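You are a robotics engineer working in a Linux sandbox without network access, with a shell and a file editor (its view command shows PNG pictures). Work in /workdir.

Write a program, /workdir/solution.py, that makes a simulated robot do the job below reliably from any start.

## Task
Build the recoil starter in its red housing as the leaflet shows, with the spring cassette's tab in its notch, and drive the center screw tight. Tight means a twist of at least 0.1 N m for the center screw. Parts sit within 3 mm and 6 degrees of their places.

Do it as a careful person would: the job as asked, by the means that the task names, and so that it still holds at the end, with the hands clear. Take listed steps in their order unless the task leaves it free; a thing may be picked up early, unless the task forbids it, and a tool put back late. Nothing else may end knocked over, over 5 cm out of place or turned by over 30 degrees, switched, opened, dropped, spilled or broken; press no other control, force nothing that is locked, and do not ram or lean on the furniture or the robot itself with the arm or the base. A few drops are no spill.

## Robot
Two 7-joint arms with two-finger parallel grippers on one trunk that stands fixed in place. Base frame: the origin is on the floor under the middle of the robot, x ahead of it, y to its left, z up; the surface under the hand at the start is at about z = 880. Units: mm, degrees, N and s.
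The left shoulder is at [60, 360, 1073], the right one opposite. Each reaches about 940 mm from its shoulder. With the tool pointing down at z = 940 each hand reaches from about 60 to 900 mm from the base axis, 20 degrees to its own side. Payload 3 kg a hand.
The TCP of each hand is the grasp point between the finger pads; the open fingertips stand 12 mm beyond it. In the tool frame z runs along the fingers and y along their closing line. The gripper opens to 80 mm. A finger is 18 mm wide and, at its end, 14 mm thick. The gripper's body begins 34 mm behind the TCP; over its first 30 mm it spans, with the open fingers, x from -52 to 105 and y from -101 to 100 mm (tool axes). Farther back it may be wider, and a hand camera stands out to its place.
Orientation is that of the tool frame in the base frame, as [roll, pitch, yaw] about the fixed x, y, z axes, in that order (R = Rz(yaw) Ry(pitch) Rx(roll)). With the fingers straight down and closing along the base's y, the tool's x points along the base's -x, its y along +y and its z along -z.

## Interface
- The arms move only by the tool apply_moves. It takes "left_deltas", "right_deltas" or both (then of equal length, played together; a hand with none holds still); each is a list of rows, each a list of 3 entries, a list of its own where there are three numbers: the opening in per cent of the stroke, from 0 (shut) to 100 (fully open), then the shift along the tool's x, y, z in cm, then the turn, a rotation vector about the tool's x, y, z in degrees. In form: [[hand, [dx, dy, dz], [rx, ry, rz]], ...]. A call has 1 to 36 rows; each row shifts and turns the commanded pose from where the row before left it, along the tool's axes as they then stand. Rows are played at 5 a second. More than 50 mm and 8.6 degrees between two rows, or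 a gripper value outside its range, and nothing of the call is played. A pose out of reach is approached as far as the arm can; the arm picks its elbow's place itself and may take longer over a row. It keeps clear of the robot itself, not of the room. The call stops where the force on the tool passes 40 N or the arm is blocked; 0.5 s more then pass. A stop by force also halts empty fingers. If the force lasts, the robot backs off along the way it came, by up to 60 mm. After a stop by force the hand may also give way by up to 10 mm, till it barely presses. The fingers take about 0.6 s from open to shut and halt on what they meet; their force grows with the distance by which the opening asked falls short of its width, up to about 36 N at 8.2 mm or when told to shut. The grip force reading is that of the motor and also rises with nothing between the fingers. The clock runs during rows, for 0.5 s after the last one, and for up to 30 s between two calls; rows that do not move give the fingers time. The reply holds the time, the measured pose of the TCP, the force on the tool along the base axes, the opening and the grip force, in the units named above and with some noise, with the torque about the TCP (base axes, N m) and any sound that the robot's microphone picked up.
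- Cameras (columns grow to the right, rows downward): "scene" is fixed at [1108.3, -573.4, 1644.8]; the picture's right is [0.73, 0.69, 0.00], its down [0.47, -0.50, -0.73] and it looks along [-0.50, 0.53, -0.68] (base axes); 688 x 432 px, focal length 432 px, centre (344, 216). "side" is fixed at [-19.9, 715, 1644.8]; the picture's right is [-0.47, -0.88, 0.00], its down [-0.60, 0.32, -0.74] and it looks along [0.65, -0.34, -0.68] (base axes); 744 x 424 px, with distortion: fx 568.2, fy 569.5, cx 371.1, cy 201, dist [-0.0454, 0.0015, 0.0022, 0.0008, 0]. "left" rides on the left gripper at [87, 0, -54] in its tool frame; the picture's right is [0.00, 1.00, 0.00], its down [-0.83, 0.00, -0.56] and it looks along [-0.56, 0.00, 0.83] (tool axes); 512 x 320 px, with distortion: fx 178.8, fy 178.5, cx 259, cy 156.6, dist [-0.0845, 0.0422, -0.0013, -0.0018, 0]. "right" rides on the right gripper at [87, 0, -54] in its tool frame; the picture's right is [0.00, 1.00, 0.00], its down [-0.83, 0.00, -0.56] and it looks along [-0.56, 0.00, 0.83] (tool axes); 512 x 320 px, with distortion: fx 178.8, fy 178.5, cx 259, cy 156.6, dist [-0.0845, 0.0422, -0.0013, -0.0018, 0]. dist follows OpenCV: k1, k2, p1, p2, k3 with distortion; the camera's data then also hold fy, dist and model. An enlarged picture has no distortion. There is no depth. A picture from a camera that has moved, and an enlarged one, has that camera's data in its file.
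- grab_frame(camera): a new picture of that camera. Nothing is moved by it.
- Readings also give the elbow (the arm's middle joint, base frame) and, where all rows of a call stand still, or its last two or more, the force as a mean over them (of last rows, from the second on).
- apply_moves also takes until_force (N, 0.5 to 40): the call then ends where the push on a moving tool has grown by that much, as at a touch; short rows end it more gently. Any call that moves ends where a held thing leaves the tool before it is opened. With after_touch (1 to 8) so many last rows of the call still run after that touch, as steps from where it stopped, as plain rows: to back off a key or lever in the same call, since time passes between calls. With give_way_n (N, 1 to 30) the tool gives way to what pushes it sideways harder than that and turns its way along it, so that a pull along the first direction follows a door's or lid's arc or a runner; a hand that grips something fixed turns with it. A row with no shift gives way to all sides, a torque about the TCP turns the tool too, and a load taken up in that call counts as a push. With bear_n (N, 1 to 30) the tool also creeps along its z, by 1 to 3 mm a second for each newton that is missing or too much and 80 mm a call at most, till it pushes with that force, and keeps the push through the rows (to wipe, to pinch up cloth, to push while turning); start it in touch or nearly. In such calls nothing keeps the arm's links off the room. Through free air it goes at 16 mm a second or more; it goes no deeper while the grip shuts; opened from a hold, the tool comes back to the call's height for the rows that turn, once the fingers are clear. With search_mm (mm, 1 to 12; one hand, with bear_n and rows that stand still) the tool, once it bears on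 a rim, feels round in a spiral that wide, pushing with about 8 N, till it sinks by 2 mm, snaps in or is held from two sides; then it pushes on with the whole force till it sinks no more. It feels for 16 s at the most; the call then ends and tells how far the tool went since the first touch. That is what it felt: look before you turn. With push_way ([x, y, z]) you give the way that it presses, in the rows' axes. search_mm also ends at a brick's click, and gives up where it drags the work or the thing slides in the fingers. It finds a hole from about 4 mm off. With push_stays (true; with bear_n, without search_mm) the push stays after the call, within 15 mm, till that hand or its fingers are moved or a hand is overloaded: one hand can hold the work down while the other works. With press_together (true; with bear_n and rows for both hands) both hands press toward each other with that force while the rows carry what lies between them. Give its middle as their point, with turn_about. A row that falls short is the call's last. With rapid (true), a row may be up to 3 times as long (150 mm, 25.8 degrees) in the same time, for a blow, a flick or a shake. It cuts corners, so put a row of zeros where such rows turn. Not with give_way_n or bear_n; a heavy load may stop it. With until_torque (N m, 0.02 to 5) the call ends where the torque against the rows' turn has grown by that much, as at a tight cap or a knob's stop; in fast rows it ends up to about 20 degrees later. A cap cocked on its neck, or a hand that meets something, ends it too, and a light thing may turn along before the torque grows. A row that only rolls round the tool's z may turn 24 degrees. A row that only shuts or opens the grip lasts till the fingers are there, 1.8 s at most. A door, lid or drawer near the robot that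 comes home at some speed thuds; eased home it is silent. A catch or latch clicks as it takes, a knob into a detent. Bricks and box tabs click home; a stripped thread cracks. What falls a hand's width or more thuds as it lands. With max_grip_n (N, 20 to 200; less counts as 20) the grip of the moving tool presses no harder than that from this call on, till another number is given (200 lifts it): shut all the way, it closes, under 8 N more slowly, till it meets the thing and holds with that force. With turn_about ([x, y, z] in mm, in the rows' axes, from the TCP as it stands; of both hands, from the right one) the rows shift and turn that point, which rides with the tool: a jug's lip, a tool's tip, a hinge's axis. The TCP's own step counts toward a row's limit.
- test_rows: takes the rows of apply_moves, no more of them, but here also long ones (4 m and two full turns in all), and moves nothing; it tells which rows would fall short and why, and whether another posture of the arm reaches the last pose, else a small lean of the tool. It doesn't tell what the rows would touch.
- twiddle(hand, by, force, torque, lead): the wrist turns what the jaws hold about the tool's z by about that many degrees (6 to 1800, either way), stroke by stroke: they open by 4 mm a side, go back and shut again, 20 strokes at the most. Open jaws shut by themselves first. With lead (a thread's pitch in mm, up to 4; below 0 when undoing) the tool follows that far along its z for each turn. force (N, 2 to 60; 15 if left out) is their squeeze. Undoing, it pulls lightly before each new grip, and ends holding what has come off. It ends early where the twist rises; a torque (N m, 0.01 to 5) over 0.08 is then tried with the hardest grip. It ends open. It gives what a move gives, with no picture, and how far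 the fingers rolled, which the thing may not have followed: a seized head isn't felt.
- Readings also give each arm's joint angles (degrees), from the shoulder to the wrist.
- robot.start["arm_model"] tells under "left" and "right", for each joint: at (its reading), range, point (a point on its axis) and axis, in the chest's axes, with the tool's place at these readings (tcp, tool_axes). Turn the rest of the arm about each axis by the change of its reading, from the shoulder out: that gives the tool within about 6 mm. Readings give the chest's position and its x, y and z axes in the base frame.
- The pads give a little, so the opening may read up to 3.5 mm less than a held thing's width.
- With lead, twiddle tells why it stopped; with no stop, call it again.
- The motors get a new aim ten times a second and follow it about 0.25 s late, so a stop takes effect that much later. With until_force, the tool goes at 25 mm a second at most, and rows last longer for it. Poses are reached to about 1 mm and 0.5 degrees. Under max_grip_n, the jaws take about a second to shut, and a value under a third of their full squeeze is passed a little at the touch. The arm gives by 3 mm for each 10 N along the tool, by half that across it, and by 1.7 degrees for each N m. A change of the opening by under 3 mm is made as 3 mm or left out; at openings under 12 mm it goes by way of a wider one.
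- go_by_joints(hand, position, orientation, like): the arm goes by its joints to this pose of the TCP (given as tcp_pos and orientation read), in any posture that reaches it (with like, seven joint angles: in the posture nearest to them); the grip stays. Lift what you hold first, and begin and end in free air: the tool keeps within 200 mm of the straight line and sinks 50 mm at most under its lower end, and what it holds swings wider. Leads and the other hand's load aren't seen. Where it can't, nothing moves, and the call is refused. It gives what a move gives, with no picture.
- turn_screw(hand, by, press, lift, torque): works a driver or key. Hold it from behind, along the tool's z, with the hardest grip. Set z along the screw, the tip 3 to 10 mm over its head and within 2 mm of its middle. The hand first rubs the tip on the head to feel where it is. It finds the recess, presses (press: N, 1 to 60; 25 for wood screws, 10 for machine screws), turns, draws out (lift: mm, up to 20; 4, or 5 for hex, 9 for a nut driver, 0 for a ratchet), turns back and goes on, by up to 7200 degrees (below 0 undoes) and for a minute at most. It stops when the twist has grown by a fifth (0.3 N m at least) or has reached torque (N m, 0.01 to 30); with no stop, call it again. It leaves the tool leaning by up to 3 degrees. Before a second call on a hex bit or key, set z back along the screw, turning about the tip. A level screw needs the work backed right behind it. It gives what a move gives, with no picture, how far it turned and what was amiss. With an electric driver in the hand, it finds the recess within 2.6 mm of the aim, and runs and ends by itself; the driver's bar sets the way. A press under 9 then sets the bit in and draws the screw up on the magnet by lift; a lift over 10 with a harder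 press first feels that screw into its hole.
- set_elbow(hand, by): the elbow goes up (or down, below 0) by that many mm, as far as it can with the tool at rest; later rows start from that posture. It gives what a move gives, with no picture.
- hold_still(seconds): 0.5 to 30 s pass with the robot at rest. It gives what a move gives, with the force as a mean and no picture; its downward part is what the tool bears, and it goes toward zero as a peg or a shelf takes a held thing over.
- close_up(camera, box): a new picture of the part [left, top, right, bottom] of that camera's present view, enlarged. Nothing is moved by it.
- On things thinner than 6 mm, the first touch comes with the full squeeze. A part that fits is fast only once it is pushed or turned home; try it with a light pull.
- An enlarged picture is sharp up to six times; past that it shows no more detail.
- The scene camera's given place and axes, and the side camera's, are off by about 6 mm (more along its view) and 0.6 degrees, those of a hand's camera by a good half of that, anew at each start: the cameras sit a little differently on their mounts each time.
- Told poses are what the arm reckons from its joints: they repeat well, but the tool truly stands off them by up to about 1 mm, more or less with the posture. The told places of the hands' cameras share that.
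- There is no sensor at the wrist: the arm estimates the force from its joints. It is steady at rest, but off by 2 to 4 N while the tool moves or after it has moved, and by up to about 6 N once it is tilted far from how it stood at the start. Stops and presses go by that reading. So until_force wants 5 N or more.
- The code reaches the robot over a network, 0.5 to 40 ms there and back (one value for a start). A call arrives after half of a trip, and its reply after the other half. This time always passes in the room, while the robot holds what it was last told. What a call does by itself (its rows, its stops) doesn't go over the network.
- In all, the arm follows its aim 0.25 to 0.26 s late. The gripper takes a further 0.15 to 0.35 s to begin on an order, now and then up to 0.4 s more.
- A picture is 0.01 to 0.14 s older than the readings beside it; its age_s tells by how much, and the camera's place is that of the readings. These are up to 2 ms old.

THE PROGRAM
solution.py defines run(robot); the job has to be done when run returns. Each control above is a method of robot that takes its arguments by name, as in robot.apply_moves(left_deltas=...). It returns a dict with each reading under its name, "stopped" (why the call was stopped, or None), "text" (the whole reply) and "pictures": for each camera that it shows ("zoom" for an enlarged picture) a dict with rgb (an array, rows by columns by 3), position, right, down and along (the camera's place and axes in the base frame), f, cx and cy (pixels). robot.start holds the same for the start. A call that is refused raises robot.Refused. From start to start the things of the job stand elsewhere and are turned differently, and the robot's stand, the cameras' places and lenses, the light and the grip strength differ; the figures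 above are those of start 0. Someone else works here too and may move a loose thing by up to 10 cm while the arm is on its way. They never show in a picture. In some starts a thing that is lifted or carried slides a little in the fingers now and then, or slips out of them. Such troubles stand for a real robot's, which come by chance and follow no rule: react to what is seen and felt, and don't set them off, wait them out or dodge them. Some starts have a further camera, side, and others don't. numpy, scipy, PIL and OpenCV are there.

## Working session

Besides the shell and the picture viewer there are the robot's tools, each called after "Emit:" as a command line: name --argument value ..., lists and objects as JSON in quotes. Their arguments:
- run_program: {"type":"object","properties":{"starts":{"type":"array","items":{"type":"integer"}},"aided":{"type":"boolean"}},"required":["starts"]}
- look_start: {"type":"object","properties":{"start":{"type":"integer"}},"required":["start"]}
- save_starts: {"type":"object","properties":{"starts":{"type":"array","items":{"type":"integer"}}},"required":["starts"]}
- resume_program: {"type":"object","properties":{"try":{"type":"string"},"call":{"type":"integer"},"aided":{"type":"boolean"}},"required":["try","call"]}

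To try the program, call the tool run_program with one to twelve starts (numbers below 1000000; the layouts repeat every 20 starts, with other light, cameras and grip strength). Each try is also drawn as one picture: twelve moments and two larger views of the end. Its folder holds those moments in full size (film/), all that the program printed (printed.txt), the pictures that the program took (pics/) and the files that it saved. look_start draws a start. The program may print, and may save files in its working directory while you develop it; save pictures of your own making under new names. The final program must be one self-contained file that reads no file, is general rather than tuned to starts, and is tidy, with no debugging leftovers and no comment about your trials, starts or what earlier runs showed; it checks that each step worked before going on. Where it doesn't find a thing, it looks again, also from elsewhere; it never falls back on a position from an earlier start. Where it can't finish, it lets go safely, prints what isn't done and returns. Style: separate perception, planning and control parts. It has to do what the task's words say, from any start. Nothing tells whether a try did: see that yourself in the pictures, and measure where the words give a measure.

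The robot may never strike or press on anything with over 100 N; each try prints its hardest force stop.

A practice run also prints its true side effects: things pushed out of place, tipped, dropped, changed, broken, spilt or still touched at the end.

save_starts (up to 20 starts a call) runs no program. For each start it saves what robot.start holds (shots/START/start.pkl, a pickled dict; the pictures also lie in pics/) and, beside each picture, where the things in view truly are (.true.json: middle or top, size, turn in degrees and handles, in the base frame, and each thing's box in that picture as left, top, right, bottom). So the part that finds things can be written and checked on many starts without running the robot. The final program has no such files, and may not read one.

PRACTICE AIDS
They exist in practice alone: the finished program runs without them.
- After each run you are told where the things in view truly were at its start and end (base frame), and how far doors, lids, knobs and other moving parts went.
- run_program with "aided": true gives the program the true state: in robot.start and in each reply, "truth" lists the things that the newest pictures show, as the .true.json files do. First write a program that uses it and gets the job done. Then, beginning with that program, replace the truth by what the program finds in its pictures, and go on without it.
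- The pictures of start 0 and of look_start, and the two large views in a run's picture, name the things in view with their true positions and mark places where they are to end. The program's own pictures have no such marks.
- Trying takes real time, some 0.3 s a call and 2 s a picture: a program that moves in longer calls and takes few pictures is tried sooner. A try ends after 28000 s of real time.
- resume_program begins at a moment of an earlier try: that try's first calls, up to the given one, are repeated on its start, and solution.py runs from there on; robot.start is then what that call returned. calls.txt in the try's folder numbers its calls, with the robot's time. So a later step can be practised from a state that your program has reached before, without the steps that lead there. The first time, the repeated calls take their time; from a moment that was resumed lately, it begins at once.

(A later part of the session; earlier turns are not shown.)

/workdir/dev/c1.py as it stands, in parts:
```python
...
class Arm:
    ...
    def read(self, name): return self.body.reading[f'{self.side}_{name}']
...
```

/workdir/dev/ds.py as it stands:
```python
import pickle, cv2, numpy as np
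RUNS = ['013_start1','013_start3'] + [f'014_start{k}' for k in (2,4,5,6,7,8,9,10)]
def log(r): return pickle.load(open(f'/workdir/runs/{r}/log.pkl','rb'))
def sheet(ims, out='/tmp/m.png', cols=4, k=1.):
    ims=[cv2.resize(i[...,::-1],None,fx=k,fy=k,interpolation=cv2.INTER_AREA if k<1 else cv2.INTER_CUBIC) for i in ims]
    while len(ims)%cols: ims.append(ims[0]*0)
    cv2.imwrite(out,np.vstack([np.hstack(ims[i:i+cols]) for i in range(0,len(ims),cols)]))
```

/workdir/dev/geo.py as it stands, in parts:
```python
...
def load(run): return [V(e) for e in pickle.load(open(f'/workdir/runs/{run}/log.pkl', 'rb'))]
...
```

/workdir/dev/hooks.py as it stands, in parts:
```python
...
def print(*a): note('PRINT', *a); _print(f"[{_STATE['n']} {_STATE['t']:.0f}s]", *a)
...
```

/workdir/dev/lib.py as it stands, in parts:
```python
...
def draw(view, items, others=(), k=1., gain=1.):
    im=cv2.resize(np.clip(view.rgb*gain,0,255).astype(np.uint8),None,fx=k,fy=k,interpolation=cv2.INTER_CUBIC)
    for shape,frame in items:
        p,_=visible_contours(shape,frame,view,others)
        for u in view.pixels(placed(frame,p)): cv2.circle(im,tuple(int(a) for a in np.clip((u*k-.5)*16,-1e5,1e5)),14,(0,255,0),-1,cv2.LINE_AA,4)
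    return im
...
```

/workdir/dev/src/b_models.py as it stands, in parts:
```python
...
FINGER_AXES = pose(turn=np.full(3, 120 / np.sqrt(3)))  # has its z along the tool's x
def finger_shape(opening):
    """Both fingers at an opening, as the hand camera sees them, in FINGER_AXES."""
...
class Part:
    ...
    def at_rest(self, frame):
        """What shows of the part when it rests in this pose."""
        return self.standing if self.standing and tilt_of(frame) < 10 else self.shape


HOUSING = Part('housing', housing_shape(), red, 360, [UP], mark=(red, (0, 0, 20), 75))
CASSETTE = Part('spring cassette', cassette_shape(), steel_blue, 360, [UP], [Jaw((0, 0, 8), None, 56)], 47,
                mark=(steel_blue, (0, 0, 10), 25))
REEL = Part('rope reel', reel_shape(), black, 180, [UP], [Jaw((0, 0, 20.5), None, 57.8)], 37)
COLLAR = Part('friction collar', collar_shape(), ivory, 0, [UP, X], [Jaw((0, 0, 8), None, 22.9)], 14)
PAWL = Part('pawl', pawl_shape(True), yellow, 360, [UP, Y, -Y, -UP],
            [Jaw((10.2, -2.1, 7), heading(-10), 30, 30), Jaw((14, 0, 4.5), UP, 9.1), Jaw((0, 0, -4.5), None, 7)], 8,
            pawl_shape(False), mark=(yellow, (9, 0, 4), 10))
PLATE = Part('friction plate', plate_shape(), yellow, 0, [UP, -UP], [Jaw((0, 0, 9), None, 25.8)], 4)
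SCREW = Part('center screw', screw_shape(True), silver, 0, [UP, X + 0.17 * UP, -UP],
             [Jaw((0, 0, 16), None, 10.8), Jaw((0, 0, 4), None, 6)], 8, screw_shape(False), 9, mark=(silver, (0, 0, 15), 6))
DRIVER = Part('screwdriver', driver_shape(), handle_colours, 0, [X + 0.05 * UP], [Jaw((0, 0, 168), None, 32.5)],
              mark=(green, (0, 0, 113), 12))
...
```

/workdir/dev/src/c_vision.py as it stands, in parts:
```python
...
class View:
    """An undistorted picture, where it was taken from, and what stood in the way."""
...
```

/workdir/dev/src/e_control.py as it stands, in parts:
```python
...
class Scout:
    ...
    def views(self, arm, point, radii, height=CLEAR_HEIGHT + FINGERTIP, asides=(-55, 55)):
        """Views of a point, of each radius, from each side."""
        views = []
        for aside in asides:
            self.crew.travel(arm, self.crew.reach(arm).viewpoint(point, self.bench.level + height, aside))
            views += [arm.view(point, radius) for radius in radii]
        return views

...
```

View /workdir/runs/015_start0/film.png

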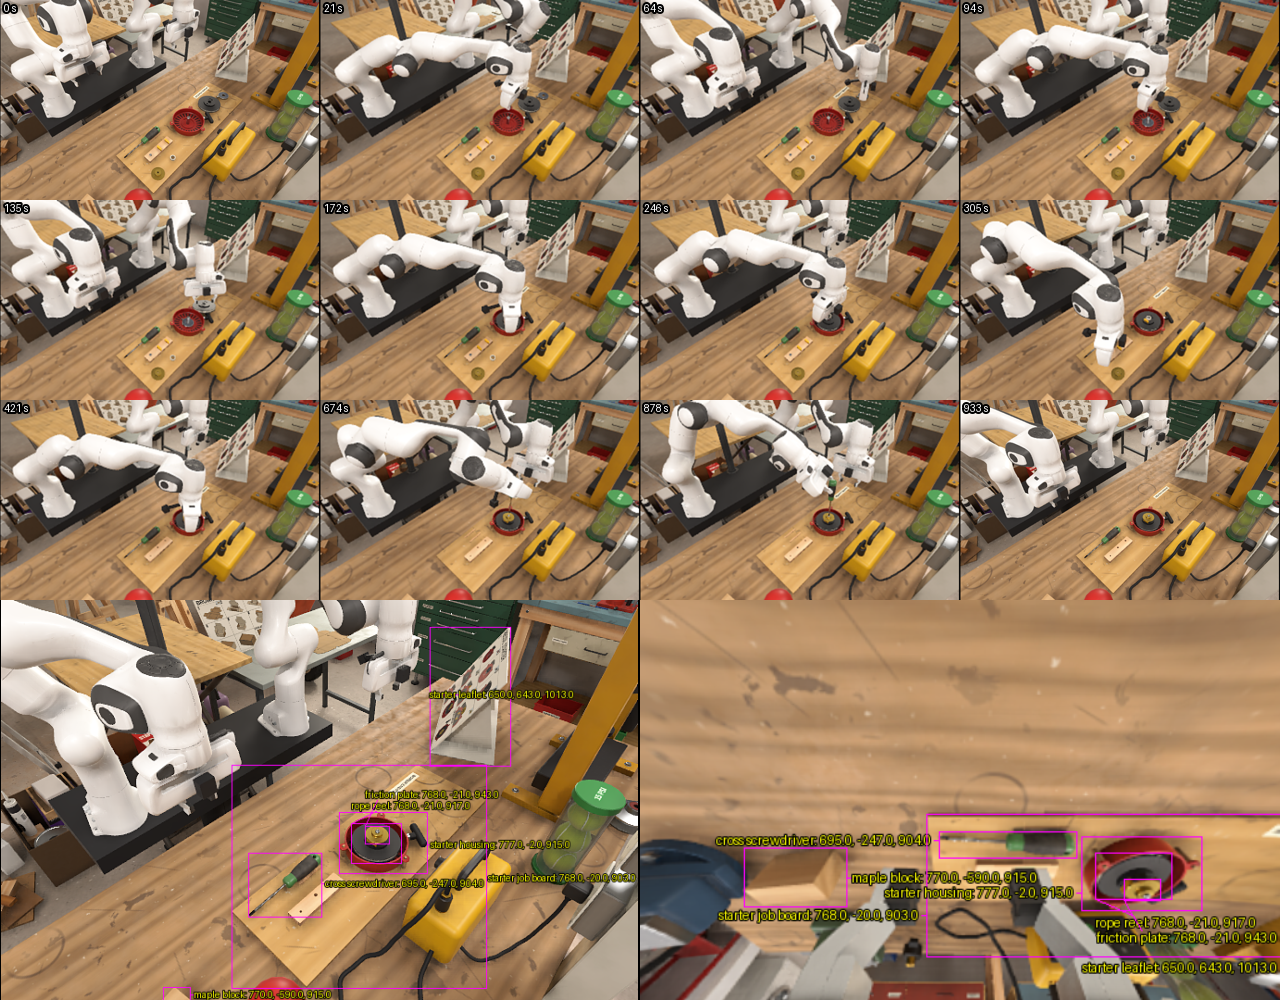

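```bash
cd /workdir && cat >> dev/lib.py <<'EOF'
SHAPES={p.name+k:s for p in (HOUSING,CASSETTE,REEL,COLLAR,PAWL,PLATE,SCREW,DRIVER) for s,k in ((p.shape,''),(p.standing,'*')) if s}
PARTS={p.name:p for p in (HOUSING,CASSETTE,REEL,COLLAR,PAWL,PLATE,SCREW,DRIVER)}
class Run:
    def __init__(s,name):
        s.name=name; d=pickle.load(open(f'runs/{name}/log.pkl','rb')); s.views,s.fits=d['views'],d['fits']
    def view(s,i):
        e=s.views[i]; v=View(dict(rgb=cv2.imdecode(e['jpg'],1),f=e['f'],cx=e['centre'][0],cy=e['centre'][1]),e['camera'],e['white'],[(finger_shape(e['opening']),e['tool']@FINGER_AXES)]); v.e=e; v.index=i; return v
    def args(s,k):
        f=s.fits[k]; return (PARTS if f['kind']=='identify' else SHAPES)[f['name']],[s.view(i) for i in f['views']],f['frame'],[(SHAPES[n],T) for n,T in f['others'] if n]
    def show(s,k,T=None,gain=1.3):
        f=s.fits[k]; what,V,_,O=s.args(k); T=f['pose'] if T is None else T
        return [draw(v,[(what.at_rest(T) if isinstance(what,Part) else what,T)],O,gain=gain) for v in V]
def truth(e,name): return [(t['centre'],t['yaw'],t['tilt']) for t in e['truth'] or [] if name in t['name']]
EOF
cat > /tmp/t2.py <<'EOF'
exec(open('/workdir/dev/lib.py').read())
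for n in ('015_start0','015_start2'):
    r=Run(n)
    for i,e in enumerate(r.views):
        if i>60 and truth(e,'center'): print(i,e['n'],e['tags'][:2],truth(e,'center'),truth(e,'driver'),truth(e,'housing'))
r=Run('015_start0'); print(truth(r.views[18],'reel'))
sheet(r.show(9)+r.show(14)[:1]+r.show(60)+r.show(62)[:1],cols=3,k=.8)
EOF
OMP_NUM_THREADS=1 python /tmp/t2.py; grep -A200 'identify center' runs/015_start2/events.txt | grep -v settled | cut -c1-170
```

```text
72 293 ['examine', 'locate'] [([768.0, -270.0, 902.0], -90.0, 0)] [([694.0, -248.0, 904.0], -90.0, 0)] [([777.0, -1.0, 915.0], -90.0, 0)]
73 295 ['examine', 'locate'] [([768.0, -270.0, 902.0], -90.0, 0)] [([694.0, -248.0, 904.0], -90.0, 0)] [([777.0, -1.0, 915.0], -90.0, 0)]
74 298 ['take', 'fit'] [([768.0, -270.0, 902.0], -90.0, 0)] [([694.0, -248.0, 904.0], -90.0, 0)] [([777.0, -1.0, 915.0], -90.0, 0)]
75 309 ['measure_fit', 'insert'] [([766.0, -21.0, 964.0], -90.0, 1)] [([694.0, -248.0, 904.0], -90.0, 0)] [([777.0, -1.0, 915.0], -90.0, 0)]
76 310 ['measure_fit', 'insert'] [([767.0, -21.0, 964.0], -90.0, 1)] [([694.0, -248.0, 904.0], -90.0, 0)] [([777.0, -1.0, 915.0], -90.0, 0)]
77 318 ['inspect', 'fit'] [([767.0, -20.0, 949.0], -89.0, 0)] [([694.0, -248.0, 904.0], -90.0, 0)] [([776.0, -1.0, 915.0], -90.0, 0)]
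78 319 ['inspect', 'fit'] [([767.0, -20.0, 949.0], -89.0, 0)] [([694.0, -248.0, 904.0], -90.0, 0)] [([776.0, -1.0, 915.0], -90.0, 0)]
79 321 ['inspect', 'fit'] [([767.0, -20.0, 949.0], -89.0, 0)] [([694.0, -248.0, 904.0], -90.0, 0)] [([776.0, -1.0, 915.0], -90.0, 0)]
80 322 ['inspect', 'fit'] [([767.0, -20.0, 949.0], -89.0, 0)] [([694.0, -248.0, 904.0], -90.0, 0)] [([776.0, -1.0, 915.0], -90.0, 0)]
81 334 ['inspect', 'run_in'] [([768.0, -20.0, 946.0], -9.0, 0)] [([694.0, -248.0, 904.0], -90.0, 0)] [([776.0, -1.0, 915.0], -90.0, 0)]
82 335 ['inspect', 'run_in'] [([768.0, -20.0, 946.0], -9.0, 0)] [([694.0, -248.0, 904.0], -90.0, 0)] [([776.0, -1.0, 915.0], -90.0, 0)]
83 337 ['inspect', 'run_in'] [([768.0, -20.0, 946.0], -9.0, 0)] [([694.0, -248.0, 904.0], -90.0, 0)] [([776.0, -1.0, 915.0], -90.0, 0)]
84 338 ['inspect', 'run_in'] [([768.0, -20.0, 946.0], -9.0, 0)] [([694.0, -248.0, 904.0], -90.0, 0)] [([776.0, -1.0, 915.0], -90.0, 0)]
85 350 ['inspect', 'run_in'] [([768.0, -20.0, 944.0], 77.0, 0)] [([694.0, -248.0, 904.0], -90.0, 0)] [([776.0, -1.0, 915.0], -90.0, 0)]
86 351 ['inspect', 'run_in'] [([768.0, -20.0, 944.0], 77.0, 0)] [([694.0, -248.0, 904.0], -90.0, 0)] [([776.0, -1.0, 915.0], -90.0, 0)]
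87 353 ['inspect', 'run_in'] [([768.0, -20.0, 944.0], 77.0, 0)] [([694.0, -248.0, 904.0], -90.0, 0)] [([776.0, -1.0, 915.0], -90.0, 0)]
88 354 ['inspect', 'run_in'] [([768.0, -20.0, 944.0], 77.0, 0)] [([694.0, -248.0, 904.0], -90.0, 0)] [([776.0, -1.0, 915.0], -90.0, 0)]
89 365 ['inspect', 'run_in'] [([768.0, -20.0, 943.0], -111.0, 0)] [([694.0, -248.0, 904.0], -90.0, 0)] [([776.0, -1.0, 915.0], -90.0, 0)]
90 366 ['inspect', 'run_in'] [([768.0, -20.0, 943.0], -111.0, 0)] [([694.0, -248.0, 904.0], -90.0, 0)] [([776.0, -1.0, 915.0], -90.0, 0)]
91 368 ['inspect', 'run_in'] [([768.0, -20.0, 943.0], -111.0, 0)] [([694.0, -248.0, 904.0], -90.0, 0)] [([776.0, -1.0, 915.0], -90.0, 0)]
92 369 ['inspect', 'run_in'] [([768.0, -20.0, 943.0], -111.0, 0)] [([694.0, -248.0, 904.0], -90.0, 0)] [([776.0, -1.0, 915.0], -90.0, 0)]
96 386 ['measure_bit', 'stand_on_screw'] [([768.0, -20.0, 943.0], -111.0, 0)] [([768.0, -23.0, 1067.0], -95.0, 87)] [([776.0, -1.0, 915.0], -90.0, 0)]
97 388 ['measure_bit', 'stand_on_screw'] [([768.0, -20.0, 943.0], -111.0, 0)] [([768.0, -23.0, 1067.0], -94.0, 87)] [([776.0, -1.0, 915.0], -90.0, 0)]
98 393 ['measure_bit', 'stand_on_screw'] [([768.0, -20.0, 943.0], -111.0, 0)] [([769.0, -25.0, 1058.0], -100.0, 87)] [([776.0, -1.0, 915.0], -90.0, 0)]
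99 395 ['measure_bit', 'stand_on_screw'] [([768.0, -20.0, 943.0], -111.0, 0)] [([769.0, -25.0, 1058.0], -100.0, 87)] [([776.0, -1.0, 915.0], -90.0, 0)]
100 445 ['measure_bit', 'stand_on_screw'] [([768.0, -21.0, 943.0], -153.0, 0)] [([769.0, -25.0, 1059.0], -108.0, 86)] [([777.0, -1.0, 915.0], -90.0, 0)]
101 447 ['measure_bit', 'stand_on_screw'] [([768.0, -21.0, 943.0], -153.0, 0)] [([769.0, -25.0, 1059.0], -108.0, 86)] [([777.0, -1.0, 915.0], -90.0, 0)]
102 455 ['measure_bit', 'stand_on_screw'] [([768.0, -21.0, 943.0], -153.0, 0)] [([769.0, -26.0, 1058.0], -97.0, 87)] [([777.0, -1.0, 915.0], -90.0, 0)]
103 457 ['measure_bit', 'stand_on_screw'] [([768.0, -21.0, 943.0], -153.0, 0)] [([769.0, -26.0, 1058.0], -96.0, 87)] [([777.0, -1.0, 915.0], -90.0, 0)]
104 460 ['measure_bit', 'stand_on_screw'] [([768.0, -21.0, 943.0], -153.0, 0)] [([769.0, -25.0, 1059.0], -97.0, 87)] [([777.0, -1.0, 915.0], -90.0, 0)]
105 462 ['measure_bit', 'stand_on_screw'] [([768.0, -21.0, 943.0], -153.0, 0)] [([769.0, -25.0, 1059.0], -97.0, 87)] [([777.0, -1.0, 915.0], -90.0, 0)]
106 506 ['measure_bit', 'stand_on_screw'] [([769.0, -20.0, 943.0], -160.0, 0)] [([769.0, -27.0, 1059.0], -104.0, 87)] [([777.0, -1.0, 915.0], -90.0, 0)]
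107 508 ['measure_bit', 'stand_on_screw'] [([769.0, -20.0, 943.0], -160.0, 0)] [([769.0, -27.0, 1059.0], -105.0, 87)] [([777.0, -1.0, 915.0], -90.0, 0)]
108 516 ['measure_bit', 'stand_on_screw'] [([769.0, -20.0, 943.0], -160.0, 0)] [([770.0, -26.0, 1058.0], -102.0, 87)] [([777.0, -1.0, 915.0], -90.0, 0)]
109 518 ['measure_bit', 'stand_on_screw'] [([769.0, -20.0, 943.0], -160.0, 0)] [([770.0, -26.0, 1058.0], -102.0, 87)] [([777.0, -1.0, 915.0], -90.0, 0)]
110 521 ['measure_bit', 'stand_on_screw'] [([769.0, -20.0, 943.0], -160.0, 0)] [([770.0, -27.0, 1059.0], -110.0, 88)] [([777.0, -1.0, 915.0], -90.0, 0)]
111 523 ['measure_bit', 'stand_on_screw'] [([769.0, -20.0, 943.0], -160.0, 0)] [([770.0, -28.0, 1059.0], -110.0, 88)] [([777.0, -1.0, 915.0], -90.0, 0)]
112 528 ['measure_bit', 'stand_on_screw'] [([769.0, -20.0, 943.0], -160.0, 0)] [([770.0, -27.0, 1058.0], -96.0, 87)] [([777.0, -1.0, 915.0], -90.0, 0)]
113 530 ['measure_bit', 'stand_on_screw'] [([769.0, -20.0, 943.0], -160.0, 0)] [([770.0, -27.0, 1058.0], -96.0, 87)] [([777.0, -1.0, 915.0], -90.0, 0)]
64 245 ['examine', 'locate'] [([768.0, -270.0, 902.0], -90.0, 0)] [([694.0, -248.0, 904.0], -90.0, 0)] [([777.0, -1.0, 915.0], -90.0, 0)]
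65 247 ['examine', 'locate'] [([768.0, -270.0, 902.0], -90.0, 0)] [([694.0, -248.0, 904.0], -90.0, 0)] [([777.0, -1.0, 915.0], -90.0, 0)]
66 249 ['overview', 'search'] [([768.0, -270.0, 902.0], -90.0, 0)] [([694.0, -248.0, 904.0], -90.0, 0)] [([777.0, -1.0, 915.0], -90.0, 0)]
67 251 ['examine', 'search'] [([768.0, -270.0, 902.0], -90.0, 0)] [([694.0, -248.0, 904.0], -90.0, 0)] [([777.0, -1.0, 915.0], -90.0, 0)]
68 253 ['examine', 'search'] [([768.0, -270.0, 902.0], -90.0, 0)] [([694.0, -248.0, 904.0], -90.0, 0)] [([777.0, -1.0, 915.0], -90.0, 0)]
69 256 ['take', 'fit'] [([768.0, -270.0, 902.0], -90.0, 0)] [([694.0, -248.0, 904.0], -90.0, 0)] [([777.0, -1.0, 915.0], -90.0, 0)]
70 269 ['measure_fit', 'insert'] [([767.0, -19.0, 964.0], -90.0, 2)] [([694.0, -248.0, 904.0], -90.0, 0)] [([777.0, -1.0, 915.0], -90.0, 0)]
71 270 ['measure_fit', 'insert'] [([767.0, -19.0, 964.0], -90.0, 2)] [([694.0, -248.0, 904.0], -90.0, 0)] [([777.0, -1.0, 915.0], -90.0, 0)]
72 282 ['inspect', 'fit'] [([767.0, -20.0, 949.0], -89.0, 0)] [([694.0, -248.0, 904.0], -90.0, 0)] [([776.0, -1.0, 915.0], -90.0, 0)]
73 283 ['inspect', 'fit'] [([767.0, -20.0, 949.0], -89.0, 0)] [([694.0, -248.0, 904.0], -90.0, 0)] [([776.0, -1.0, 915.0], -90.0, 0)]
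74 285 ['inspect', 'fit'] [([767.0, -20.0, 949.0], -89.0, 0)] [([694.0, -248.0, 904.0], -90.0, 0)] [([776.0, -1.0, 915.0], -90.0, 0)]
75 286 ['inspect', 'fit'] [([767.0, -20.0, 949.0], -89.0, 0)] [([694.0, -248.0, 904.0], -90.0, 0)] [([776.0, -1.0, 915.0], -90.0, 0)]
76 298 ['inspect', 'run_in'] [([768.0, -21.0, 946.0], -1.0, 0)] [([694.0, -248.0, 904.0], -90.0, 0)] [([777.0, -1.0, 915.0], -90.0, 0)]
77 299 ['inspect', 'run_in'] [([768.0, -21.0, 946.0], -1.0, 0)] [([694.0, -248.0, 904.0], -90.0, 0)] [([777.0, -1.0, 915.0], -90.0, 0)]
78 301 ['inspect', 'run_in'] [([768.0, -21.0, 946.0], -1.0, 0)] [([694.0, -248.0, 904.0], -90.0, 0)] [([777.0, -1.0, 915.0], -90.0, 0)]
79 302 ['inspect', 'run_in'] [([768.0, -21.0, 946.0], -1.0, 0)] [([694.0, -248.0, 904.0], -90.0, 0)] [([777.0, -1.0, 915.0], -90.0, 0)]
80 313 ['inspect', 'run_in'] [([768.0, -20.0, 944.0], 81.0, 0)] [([694.0, -248.0, 904.0], -90.0, 0)] [([776.0, -1.0, 915.0], -90.0, 0)]
81 314 ['inspect', 'run_in'] [([768.0, -20.0, 944.0], 81.0, 0)] [([694.0, -248.0, 904.0], -90.0, 0)] [([776.0, -1.0, 915.0], -90.0, 0)]
82 316 ['inspect', 'run_in'] [([768.0, -20.0, 944.0], 81.0, 0)] [([694.0, -248.0, 904.0], -90.0, 0)] [([776.0, -1.0, 915.0], -90.0, 0)]
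83 317 ['inspect', 'run_in'] [([768.0, -20.0, 944.0], 81.0, 0)] [([694.0, -248.0, 904.0], -90.0, 0)] [([776.0, -1.0, 915.0], -90.0, 0)]
84 329 ['inspect', 'run_in'] [([767.0, -21.0, 943.0], -105.0, 0)] [([694.0, -248.0, 904.0], -90.0, 0)] [([776.0, -2.0, 915.0], -90.0, 0)]
85 330 ['inspect', 'run_in'] [([767.0, -21.0, 943.0], -105.0, 0)] [([694.0, -248.0, 904.0], -90.0, 0)] [([776.0, -2.0, 915.0], -90.0, 0)]
86 332 ['inspect', 'run_in'] [([767.0, -21.0, 943.0], -105.0, 0)] [([694.0, -248.0, 904.0], -90.0, 0)] [([776.0, -2.0, 915.0], -90.0, 0)]
87 333 ['inspect', 'run_in'] [([767.0, -21.0, 943.0], -105.0, 0)] [([694.0, -248.0, 904.0], -90.0, 0)] [([776.0, -2.0, 915.0], -90.0, 0)]
91 354 ['measure_bit', 'stand_on_screw'] [([767.0, -21.0, 943.0], -105.0, 0)] [([767.0, -24.0, 1065.0], -83.0, 87)] [([776.0, -2.0, 915.0], -90.0, 0)]
92 356 ['measure_bit', 'stand_on_screw'] [([767.0, -21.0, 943.0], -105.0, 0)] [([767.0, -24.0, 1065.0], -83.0, 87)] [([776.0, -2.0, 915.0], -90.0, 0)]
93 394 ['measure_bit', 'stand_on_screw'] [([768.0, -20.0, 943.0], -133.0, 0)] [([768.0, -25.0, 1059.0], -100.0, 87)] [([776.0, -1.0, 915.0], -90.0, 0)]
94 396 ['measure_bit', 'stand_on_screw'] [([768.0, -20.0, 943.0], -133.0, 0)] [([768.0, -25.0, 1059.0], -100.0, 87)] [([776.0, -1.0, 915.0], -90.0, 0)]
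95 402 ['measure_bit', 'stand_on_screw'] [([768.0, -20.0, 943.0], -133.0, 0)] [([769.0, -25.0, 1059.0], -91.0, 86)] [([776.0, -1.0, 915.0], -90.0, 0)]
96 404 ['measure_bit', 'stand_on_screw'] [([768.0, -20.0, 943.0], -133.0, 0)] [([769.0, -25.0, 1059.0], -91.0, 86)] [([776.0, -1.0, 915.0], -90.0, 0)]
97 459 ['measure_bit', 'stand_on_screw'] [([768.0, -21.0, 943.0], -163.0, 0)] [([769.0, -25.0, 1060.0], -108.0, 86)] [([777.0, -2.0, 915.0], -90.0, 0)]
98 461 ['measure_bit', 'stand_on_screw'] [([768.0, -21.0, 943.0], -163.0, 0)] [([769.0, -25.0, 1060.0], -108.0, 86)] [([777.0, -2.0, 915.0], -90.0, 0)]
[([765.0, 114.0, 918.0], -75.0, 17)]
[247 327s]   #40 identify center screw examine sup 0.36 [781.8, -283.3, 870.4, -0.0, 0.0, -0.0] d [ 2.4 -8.2  3.9 -0.   0.   4.9] 0.7s
[249 329s]   guess center screw 66 [([777.0, -269.0, 870.0], 0, 0.63), ([694.0, -267.0, 907.0], 80, 0.31), ([693.0, -314.0, 883.0], 80, 0.25)] 0.6s
[253 333s]   #41 identify center screw examine sup 0.97 [767.7, -271.0, 892.4, -0.0, 0.0, -0.0] d [-9.1 -1.6 22.2 -0.   0.  -4.7] 0.7s
[253 333s] plan center screw ('right', [0.0, 0.0, 22.5, 0.0, 180.0, 0.0], 2.2, 'twist', np.float64(7.0), np.float64(26.0)) 2.7s
[256 339s]   #42 track center screw* take sup 0.83 [768.1, -271.1, 892.4, -0.1, 0.1, -0.0] d [ 0.4 -0.   0.  -0.1  0.1 -0. ] 0.1s
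[264 348s]     grip 10.1
[270 355s]   #43 track center screw measure_held sup 0.86 [769.2, -20.1, 953.6, -0.0, -3.2, 0.3] d [ 1.5  0.5 -0.6 -0.1 -1.5 -0. ] 0.2s
[270 355s]   #44 refine friction plate refit_base sup 0.76 [769.0, -21.3, 935.8, 0.1, -0.9, -0.1] d [ 0.3 -0.5 -0.8  0.   0.6  0. ] 0.0s
[277 363s] INSERTED center screw [ 0.1  0.1 -0.2] [-2.0, -0.5, 5.0]
[286 371s]   #45 refine friction plate refit_base sup 0.77 [767.5, -21.4, 936.4, -0.1, -0.3, -0.1] d [-1.4 -0.2  0.6 -0.2  0.6 -0. ] 0.1s
[286 371s]   #46 track center screw* inspect sup 0.87 [767.9, -21.0, 939.6, 0.3, -0.1, 0.4] d [ 0.3  0.3  0.4 -0.1  0.9  0. ] 0.3s
[286 371s] SITS center screw True [0.4, 0.4, 0.2, 0.4, 0.2, -0.0]
[295 440s]    ! twiddle ['fingers rolled: 1000.0', 'strokes: 7']
[302 448s]   #47 refine friction plate refit_base sup 0.65 [768.0, -21.5, 936.8, 0.2, -0.4, -0.1] d [ 0.5 -0.   0.4  0.3 -0.1  0. ] 0.1s
[302 448s]   #48 track center screw* inspect sup 0.74 [768.3, -21.5, 937.3, -1.0, -0.2, 0.4] d [-0.1 -0.5 -0.2 -1.3 -0.1 -0. ] 0.3s
[310 516s]    ! twiddle ['fingers rolled: 1000.0', 'strokes: 7']
[317 523s]   #49 refine friction plate refit_base sup 0.68 [767.9, -21.5, 936.6, -0.0, -0.4, -0.1] d [-0.1 -0.  -0.2 -0.2 -0.1 -0. ] 0.1s
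[317 523s]   #50 track center screw* inspect sup 0.87 [767.9, -21.2, 934.2, -0.1, 0.4, 0.4] d [-0.2  0.3 -0.3  0.9  0.6 -0. ] 0.3s
[326 575s]    ! twiddle ['fingers rolled: 336.0', 'strokes: 6', 'stopped: it turns too hard, or the strokes slip, at about 0.16 N m']
[333 579s]   #51 refine friction plate refit_base sup 0.65 [767.7, -21.7, 936.3, -0.2, -0.5, -0.1] d [-0.2 -0.2 -0.2 -0.2 -0.1 -0. ] 0.1s
[333 579s]   #52 track center screw* inspect sup 0.85 [767.5, -21.4, 933.6, 0.2, 1.0, 0.4] d [-0.2  0.   0.   0.3  0.6 -0. ] 0.3s
[337 584s]   #53 identify screwdriver examine sup 0.71 [691.3, -349.2, 895.6, -67.5, -66.8, -71.1] d [-1.1  0.4  1.9  0.2 -0.   0. ] 0.4s
[340 590s]   #54 track screwdriver take sup 0.90 [692.2, -348.5, 895.0, -67.6, -66.9, -71.1] d [ 0.9  0.7 -0.6 -0.1  0.   0. ] 0.1s
[349 601s]     grip 32.8
[356 613s]   #55 refine friction plate measure_bit sup 0.56 [766.4, -20.1, 937.5, -0.2, -0.6, -0.1] d [-1.3  1.6  1.2  0.  -0.1  0. ] 0.0s
[356 613s]   #56 track screwdriver measure_bit sup 0.76 [766.3, -19.9, 965.5, 0.3, -0.1, -91.5] d [-0.9  2.2 -0.   0.3 -0.4  0. ] 0.2s
[363 621s]    ! apply_moves ["stopped in row 10 (right hand): the force on the tool changed by as much as was asked; the commanded pose now lies on the row's li"]
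[368 626s]     torque -0.06 yaw 89.0 tip [767.9 -21.7 951.7]
[382 648s]     torque 0.65 yaw 30.0 tip [768.9 -21.3 950.1]
[386 652s]     torque 0.54 yaw 30.0 tip [768.9 -21.3 950.1]
[391 658s]     torque 0.21 yaw 29.0 tip [769.4 -20.7 957.3]
[396 665s]   #57 refine friction plate measure_bit sup 0.71 [766.5, -20.8, 937.0, -0.4, -0.4, -0.1] d [-1.1  0.9  0.7 -0.2  0.1 -0. ] 0.0s
[396 665s]   #58 track screwdriver measure_bit sup 0.81 [765.3, -20.2, 957.6, -0.1, 0.4, -92.3] d [-1.8  1.8 -0.9  0.2 -0.2 -0. ] 0.2s
[404 672s]   #59 refine friction plate measure_bit sup 0.72 [766.8, -21.2, 937.0, -0.5, -0.4, -0.1] d [-0.9  0.6  0.7 -0.3  0.1 -0. ] 0.0s
[404 672s]   #60 track screwdriver measure_bit sup 0.83 [766.8, -20.0, 957.4, 0.3, -0.0, -91.4] d [-1.3  1.4  0.8  0.2 -0.1  0. ] 0.2s
[411 681s]    ! apply_moves ["stopped in row 12 (right hand): the force on the tool changed by as much as was asked; the commanded pose now lies on the row's li"]
[416 686s]     torque 0.15 yaw 89.0 tip [767.7 -20.9 950. ]
[432 711s]     torque 0.74 yaw 17.0 tip [768.8 -21.3 948.7]
[437 717s]     torque 0.75 yaw 11.0 tip [768.6 -21.6 949. ]
[442 722s]     torque 0.78 yaw 5.0 tip [768.6 -21.  948.9]
[447 728s]     torque 0.87 yaw -0.0 tip [769.3 -20.8 949.1]
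[451 732s]     torque 0.7 yaw -1.0 tip [769.4 -20.9 949.1]
[456 738s]     torque 0.45 yaw -2.0 tip [768.4 -21.1 953.8]
[461 747s]   #61 refine friction plate measure_bit sup 0.76 [766.6, -21.0, 937.1, -0.5, -0.3, -0.1] d [-1.1  0.7  0.7 -0.3  0.2 -0. ] 0.0s
[461 747s]   #62 track screwdriver measure_bit sup 0.78 [765.6, -21.0, 958.9, -0.6, 0.7, -93.0] d [-0.2  0.8  1.4  0.2 -0.  -0. ] 0.2s
[465 753s]    ! apply_moves ["stopped in row 12 (right hand): the force on the tool changed by as much as was asked; the commanded pose now lies on the row's li"]
[470 758s]     torque 0.38 yaw 89.0 tip [768.1 -21.4 949.6]
[490 790s]     torque 0.74 yaw -7.0 tip [768.5 -21.6 949. ]
[495 796s]     torque 0.16 yaw -7.0 tip [768.4 -21.3 954.7]
[503 814s]    ! apply_moves ["stopped in row 9 (right hand): the force on the tool changed by as much as was asked; the commanded pose now lies on the row's lin"]
[510 822s]   #63 identify screwdriver examine sup 0.86 [683.6, -346.9, 895.6, -69.4, -65.6, -73.0] d [-8.4  1.2 -2.1  0.  -0.2 -2.5] 0.4s
[510 822s] PRINT The starter is built and its screw is tight.
```

View /tmp/m.png

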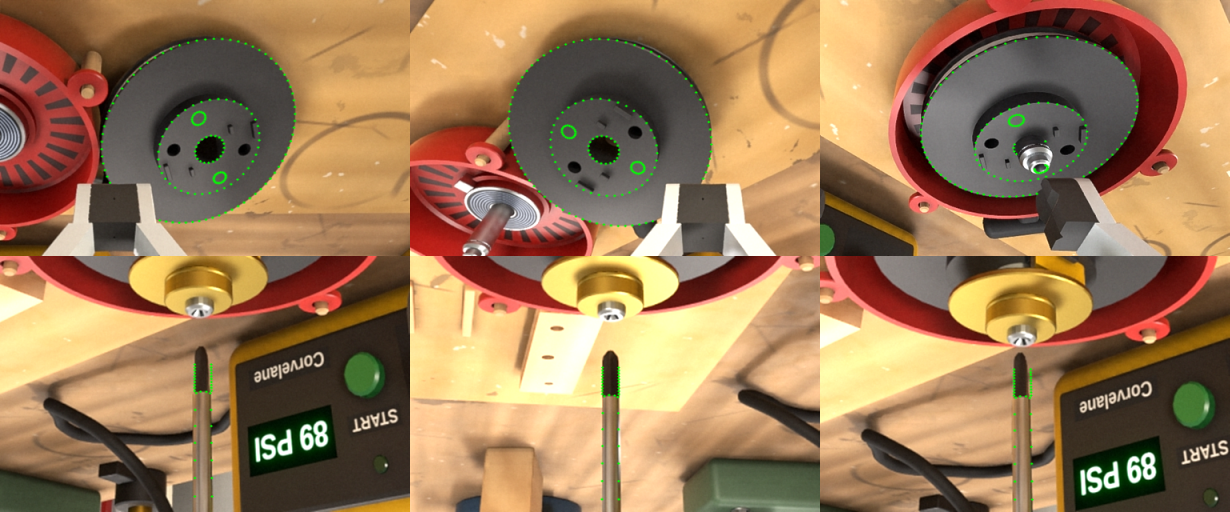

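```bash
cd /workdir && sed -n 395,406p runs/015_start0/calls.txt | cut -c1-200; cat > /tmp/x1.py <<'EOF'
import numpy as np
from scipy.spatial.transform import Rotation as Rot
np.set_printoptions(suppress=True, linewidth=190, precision=2)
def run(robot):
    r = robot.start
    def P(r): return np.array(r['right_tcp_pos']), Rot.from_euler('xyz', r['right_orientation'], degrees=True).as_matrix()
    p, R = P(r); tip = R.T @ (np.array([767.6, -19.1, 957.2]) - p); way = R.T @ [0, 0, -1.]
    Z = [0, [0, 0, 0], [0, 0, 0]]
    def go(rows, **k):
        nonlocal r; r = robot.apply_moves(right_deltas=rows, **k); return r
    def st(): p, R = P(r); return f"yaw {np.degrees(np.arctan2(R[1, 2], R[0, 2])):.0f} tip {(p + R @ tip).round(1)} F {r['right_force']} Mz {r['right_moment'][2]}"
    def tq(n=6):
        nonlocal r; out = []
        for _ in range(n): r = robot.hold_still(seconds=.5); out.append(r['right_moment'][2])
        return out
    def dz(mm, n): return go([[0, list(-way * mm / 10 / n), [0, 0, 0]]] * n)
    def turn(deg, n, **k): return go([[0, [0, 0, 0], list(way * deg / n)]] * n + [Z] * 2, turn_about=list(tip), **k)
    print('free'); dz(2, 1); print(st(), tq())
    prof = []
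    for k in range(16):
        turn(6, 4); prof.append(r['right_moment'][2])
        if k in (7, 11, 15): print(st(), tq()); dz(8, 4); print('   lifted', tq()); dz(-8, 4)
    print(prof)
    turn(-96, 20); dz(-2, 1); print('back', st())
    go([[0, list(way * .1), [0, 0, 0]]] * 12, until_force=6); print(st())
    B = dict(bear_n=10, push_way=list(way))
    turn(0, 2, **B); print(st(), r['text'].split('\n')[-4:], tq(), st())
    prof = []
    for k in range(13):
        turn(6, 4, **B); prof.append(r['right_moment'][2])
    print(prof, st()); print(tq(8), st())
    for k in range(7): dz(2, 1); print(st())
    print(tq())
EOF
cp /tmp/x1.py solution.py
```

```text
395 680.3 s close_up
396 681.3 s apply_moves
397 682.2 s apply_moves
398 683.1 s apply_moves
399 685.9 s apply_moves
400 687.2 s apply_moves
401 688.2 s hold_still
402 689.3 s hold_still
403 690.3 s hold_still
404 691.3 s hold_still
405 693.0 s apply_moves
406 694.8 s apply_moves
```

Emit:
resume_program --try "015_start0" --call 398

```text
start 0: the program ran to its end; ended at 819 s after 109 calls; force stops 0; side effects: wj rs driver is still touched; picture: runs/016_start0/film.png
truly, at the start (base frame, mm): spring cassette middle [785.0, 268.0, 894.0], turned -35.0 degrees; rope reel middle [768.0, 162.0, 902.0], turned -70.0 degrees; starter pawl middle [772.0, -172.0, 902.0], turned -90.0 degrees; starter pawl middle [772.0, -220.0, 902.0], turned -90.0 degrees; friction collar middle [838.0, -210.0, 894.0], turned -90.0 degrees; friction plate middle [840.0, -300.0, 894.0], turned -90.0 degrees; cross screwdriver middle [694.0, -248.0, 904.0], turned -90.0 degrees; starter housing middle [777.0, -1.0, 915.0], turned -90.0 degrees; starter job board middle [768.0, -20.0, 903.0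], turned -90.0 degrees
truly, at the end (base frame, mm): spring cassette middle [763.0, -21.0, 899.0], turned -89.0 degrees; rope reel middle [768.0, -21.0, 917.0], turned -91.0 degrees; starter pawl middle [770.0, -39.0, 927.0], turned -90.0 degrees; starter pawl middle [766.0, -2.0, 927.0], turned 90.0 degrees; friction collar middle [768.0, -20.0, 932.0], turned -61.0 degrees; friction plate middle [768.0, -21.0, 943.0], turned -92.0 degrees; center screw middle [768.0, -21.0, 943.0], turned -154.0 degrees; cross screwdriver middle [764.0, -21.0, 1058.0], turned -173.0 degrees; starter housing middle [777.0, -1.0, 915.0], turned -90.0 degrees; starter job board middle [768.0, -20.0, 903.0], turned -90.0 degrees; tire inflator pressure dial middle [922.0, 5.0, 940.0], turned to 0.0 degrees (shut 0.0, open 120.0); tire inflator start button middle [929.0, -50.0, 928.0], slid to -0.0 (shut 0.0, open 4.0); tire inflator air chuck middle [990.0, -130.0, 1022.0], turned -90.0 degrees; tire inflator middle [988.0, -50.0, 961.0], turned -90.0 degrees; tennis ball middle [1100.0, 220.0, 992.0], turned 140.0 degrees; tennis ball middle [1100.0, 220.0, 1059.0], turned -170.0 degrees
truly, parts that move: measuring drawer slides from 0 (shut) to 352 (open) mm: 0 at the start, 0 to 0 on the way, 0 at the end; spanners drawer slides from 0 (shut) to 352 (open) mm: 0 at the start, 0 to 0 on the way, 0 at the end; tire inflator pressure dial turns from 0 (shut) to 120 (open) degrees: 0 at the start, 0 to 0 on the way, 0 at the end; tire inflator start button slides from 0 (shut) to 4 (open) mm: -0 at the start, -0 to -0 on the way, -0 at the end; locks drawer slides from 0 (shut) to 352 (open) mm: 0 at the start, 0 to 0 on the way, 0 at the end; arbor press lever turns from 0 (shut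) to 110 (open) degrees: -0 at the start, -0 to -0 on the way, -0 at the end
free
yaw 89 tip [767.8 -19.  959.7] F [0.8, -0.5, -3.8] Mz 0.18 [0.2, 0.18, 0.18, 0.18, 0.18, 0.21]
yaw 41 tip [767.7 -18.4 959.9] F [-0.9, -1.4, -3.4] Mz 0.19 [0.18, 0.17, 0.19, 0.2, 0.17, 0.17]
   lifted [0.14, 0.16, 0.13, 0.15, 0.13, 0.14]
yaw 17 tip [768.  -18.6 960. ] F [-0.4, -3.0, -3.3] Mz 0.38 [0.38, 0.37, 0.4, 0.38, 0.39, 0.38]
   lifted [0.4, 0.39, 0.39, 0.38, 0.37, 0.4]
yaw -7 tip [768.4 -18.6 959.6] F [-0.6, -3.3, -2.1] Mz 0.33 [0.34, 0.34, 0.36, 0.35, 0.33, 0.34]
   lifted [0.24, 0.24, 0.26, 0.27, 0.26, 0.25]
[0.19, 0.16, 0.17, 0.09, 0.2, 0.03, 0.21, 0.19, 0.23, 0.37, 0.43, 0.38, 0.25, 0.35, 0.37, 0.33]
back yaw 89 tip [767.6 -18.9 958. ] F [0.1, -0.2, -3.6] Mz 0.11
yaw 89 tip [767.  -17.4 951.6] F [0.3, 0.3, -1.8] Mz 0.25
yaw 89 tip [767.1 -17.5 951.7] F [-0.2, 0.7, 8.0] Mz 0.2 ['right_elbow: [318.9, -343.0, 1270.9]', "right joints allow a turn about the tool's z of: [210.0, -150.0]", 'chest position: [-0.4, -0.1, 1073.0]', 'chest axes: [[1.0, 0.0, 0.0003], [0.0, 1.0, 0.0], [-0.0003, 0.0, 1.0]]'] [0.17, 0.18, 0.29, 0.24, 0.22, 0.25] yaw 89 tip [767.5 -17.5 951.7] F [0.7, 1.0, 7.9] Mz 0.25
[0.33, 0.23, 0.33, 0.19, 0.14, 0.32, 0.6, 0.64, 0.76, 0.79, 0.81, 1.01, 1.12] yaw 12 tip [769.6 -19.2 950.4] F [0.0, -4.5, 6.6] Mz 1.12
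[1.07, 1.02, 0.97, 0.91, 0.87, 0.86, 0.84, 0.83] yaw 11 tip [768.9 -19.1 950.3] F [-0.2, -5.3, 9.1] Mz 0.83
yaw 11 tip [768.9 -19.3 950.3] F [-0.6, -3.1, 6.3] Mz 0.64
yaw 11 tip [769.2 -18.9 950.6] F [0.0, -3.0, 3.1] Mz 0.64
yaw 11 tip [769.1 -19.2 950.6] F [0.2, -2.7, 0.6] Mz 0.63
yaw 11 tip [769.  -19.  950.6] F [0.5, -3.0, -1.9] Mz 0.68
yaw 11 tip [768.8 -18.9 950.5] F [0.1, -4.0, -6.4] Mz 0.62
yaw 11 tip [768.2 -18.5 952.3] F [0.3, -3.0, -10.3] Mz 0.51
yaw 11 tip [767.8 -18.4 955.3] F [-0.7, -2.1, -9.4] Mz 0.41
[0.38, 0.35, 0.31, 0.26, 0.36, 0.37]
```

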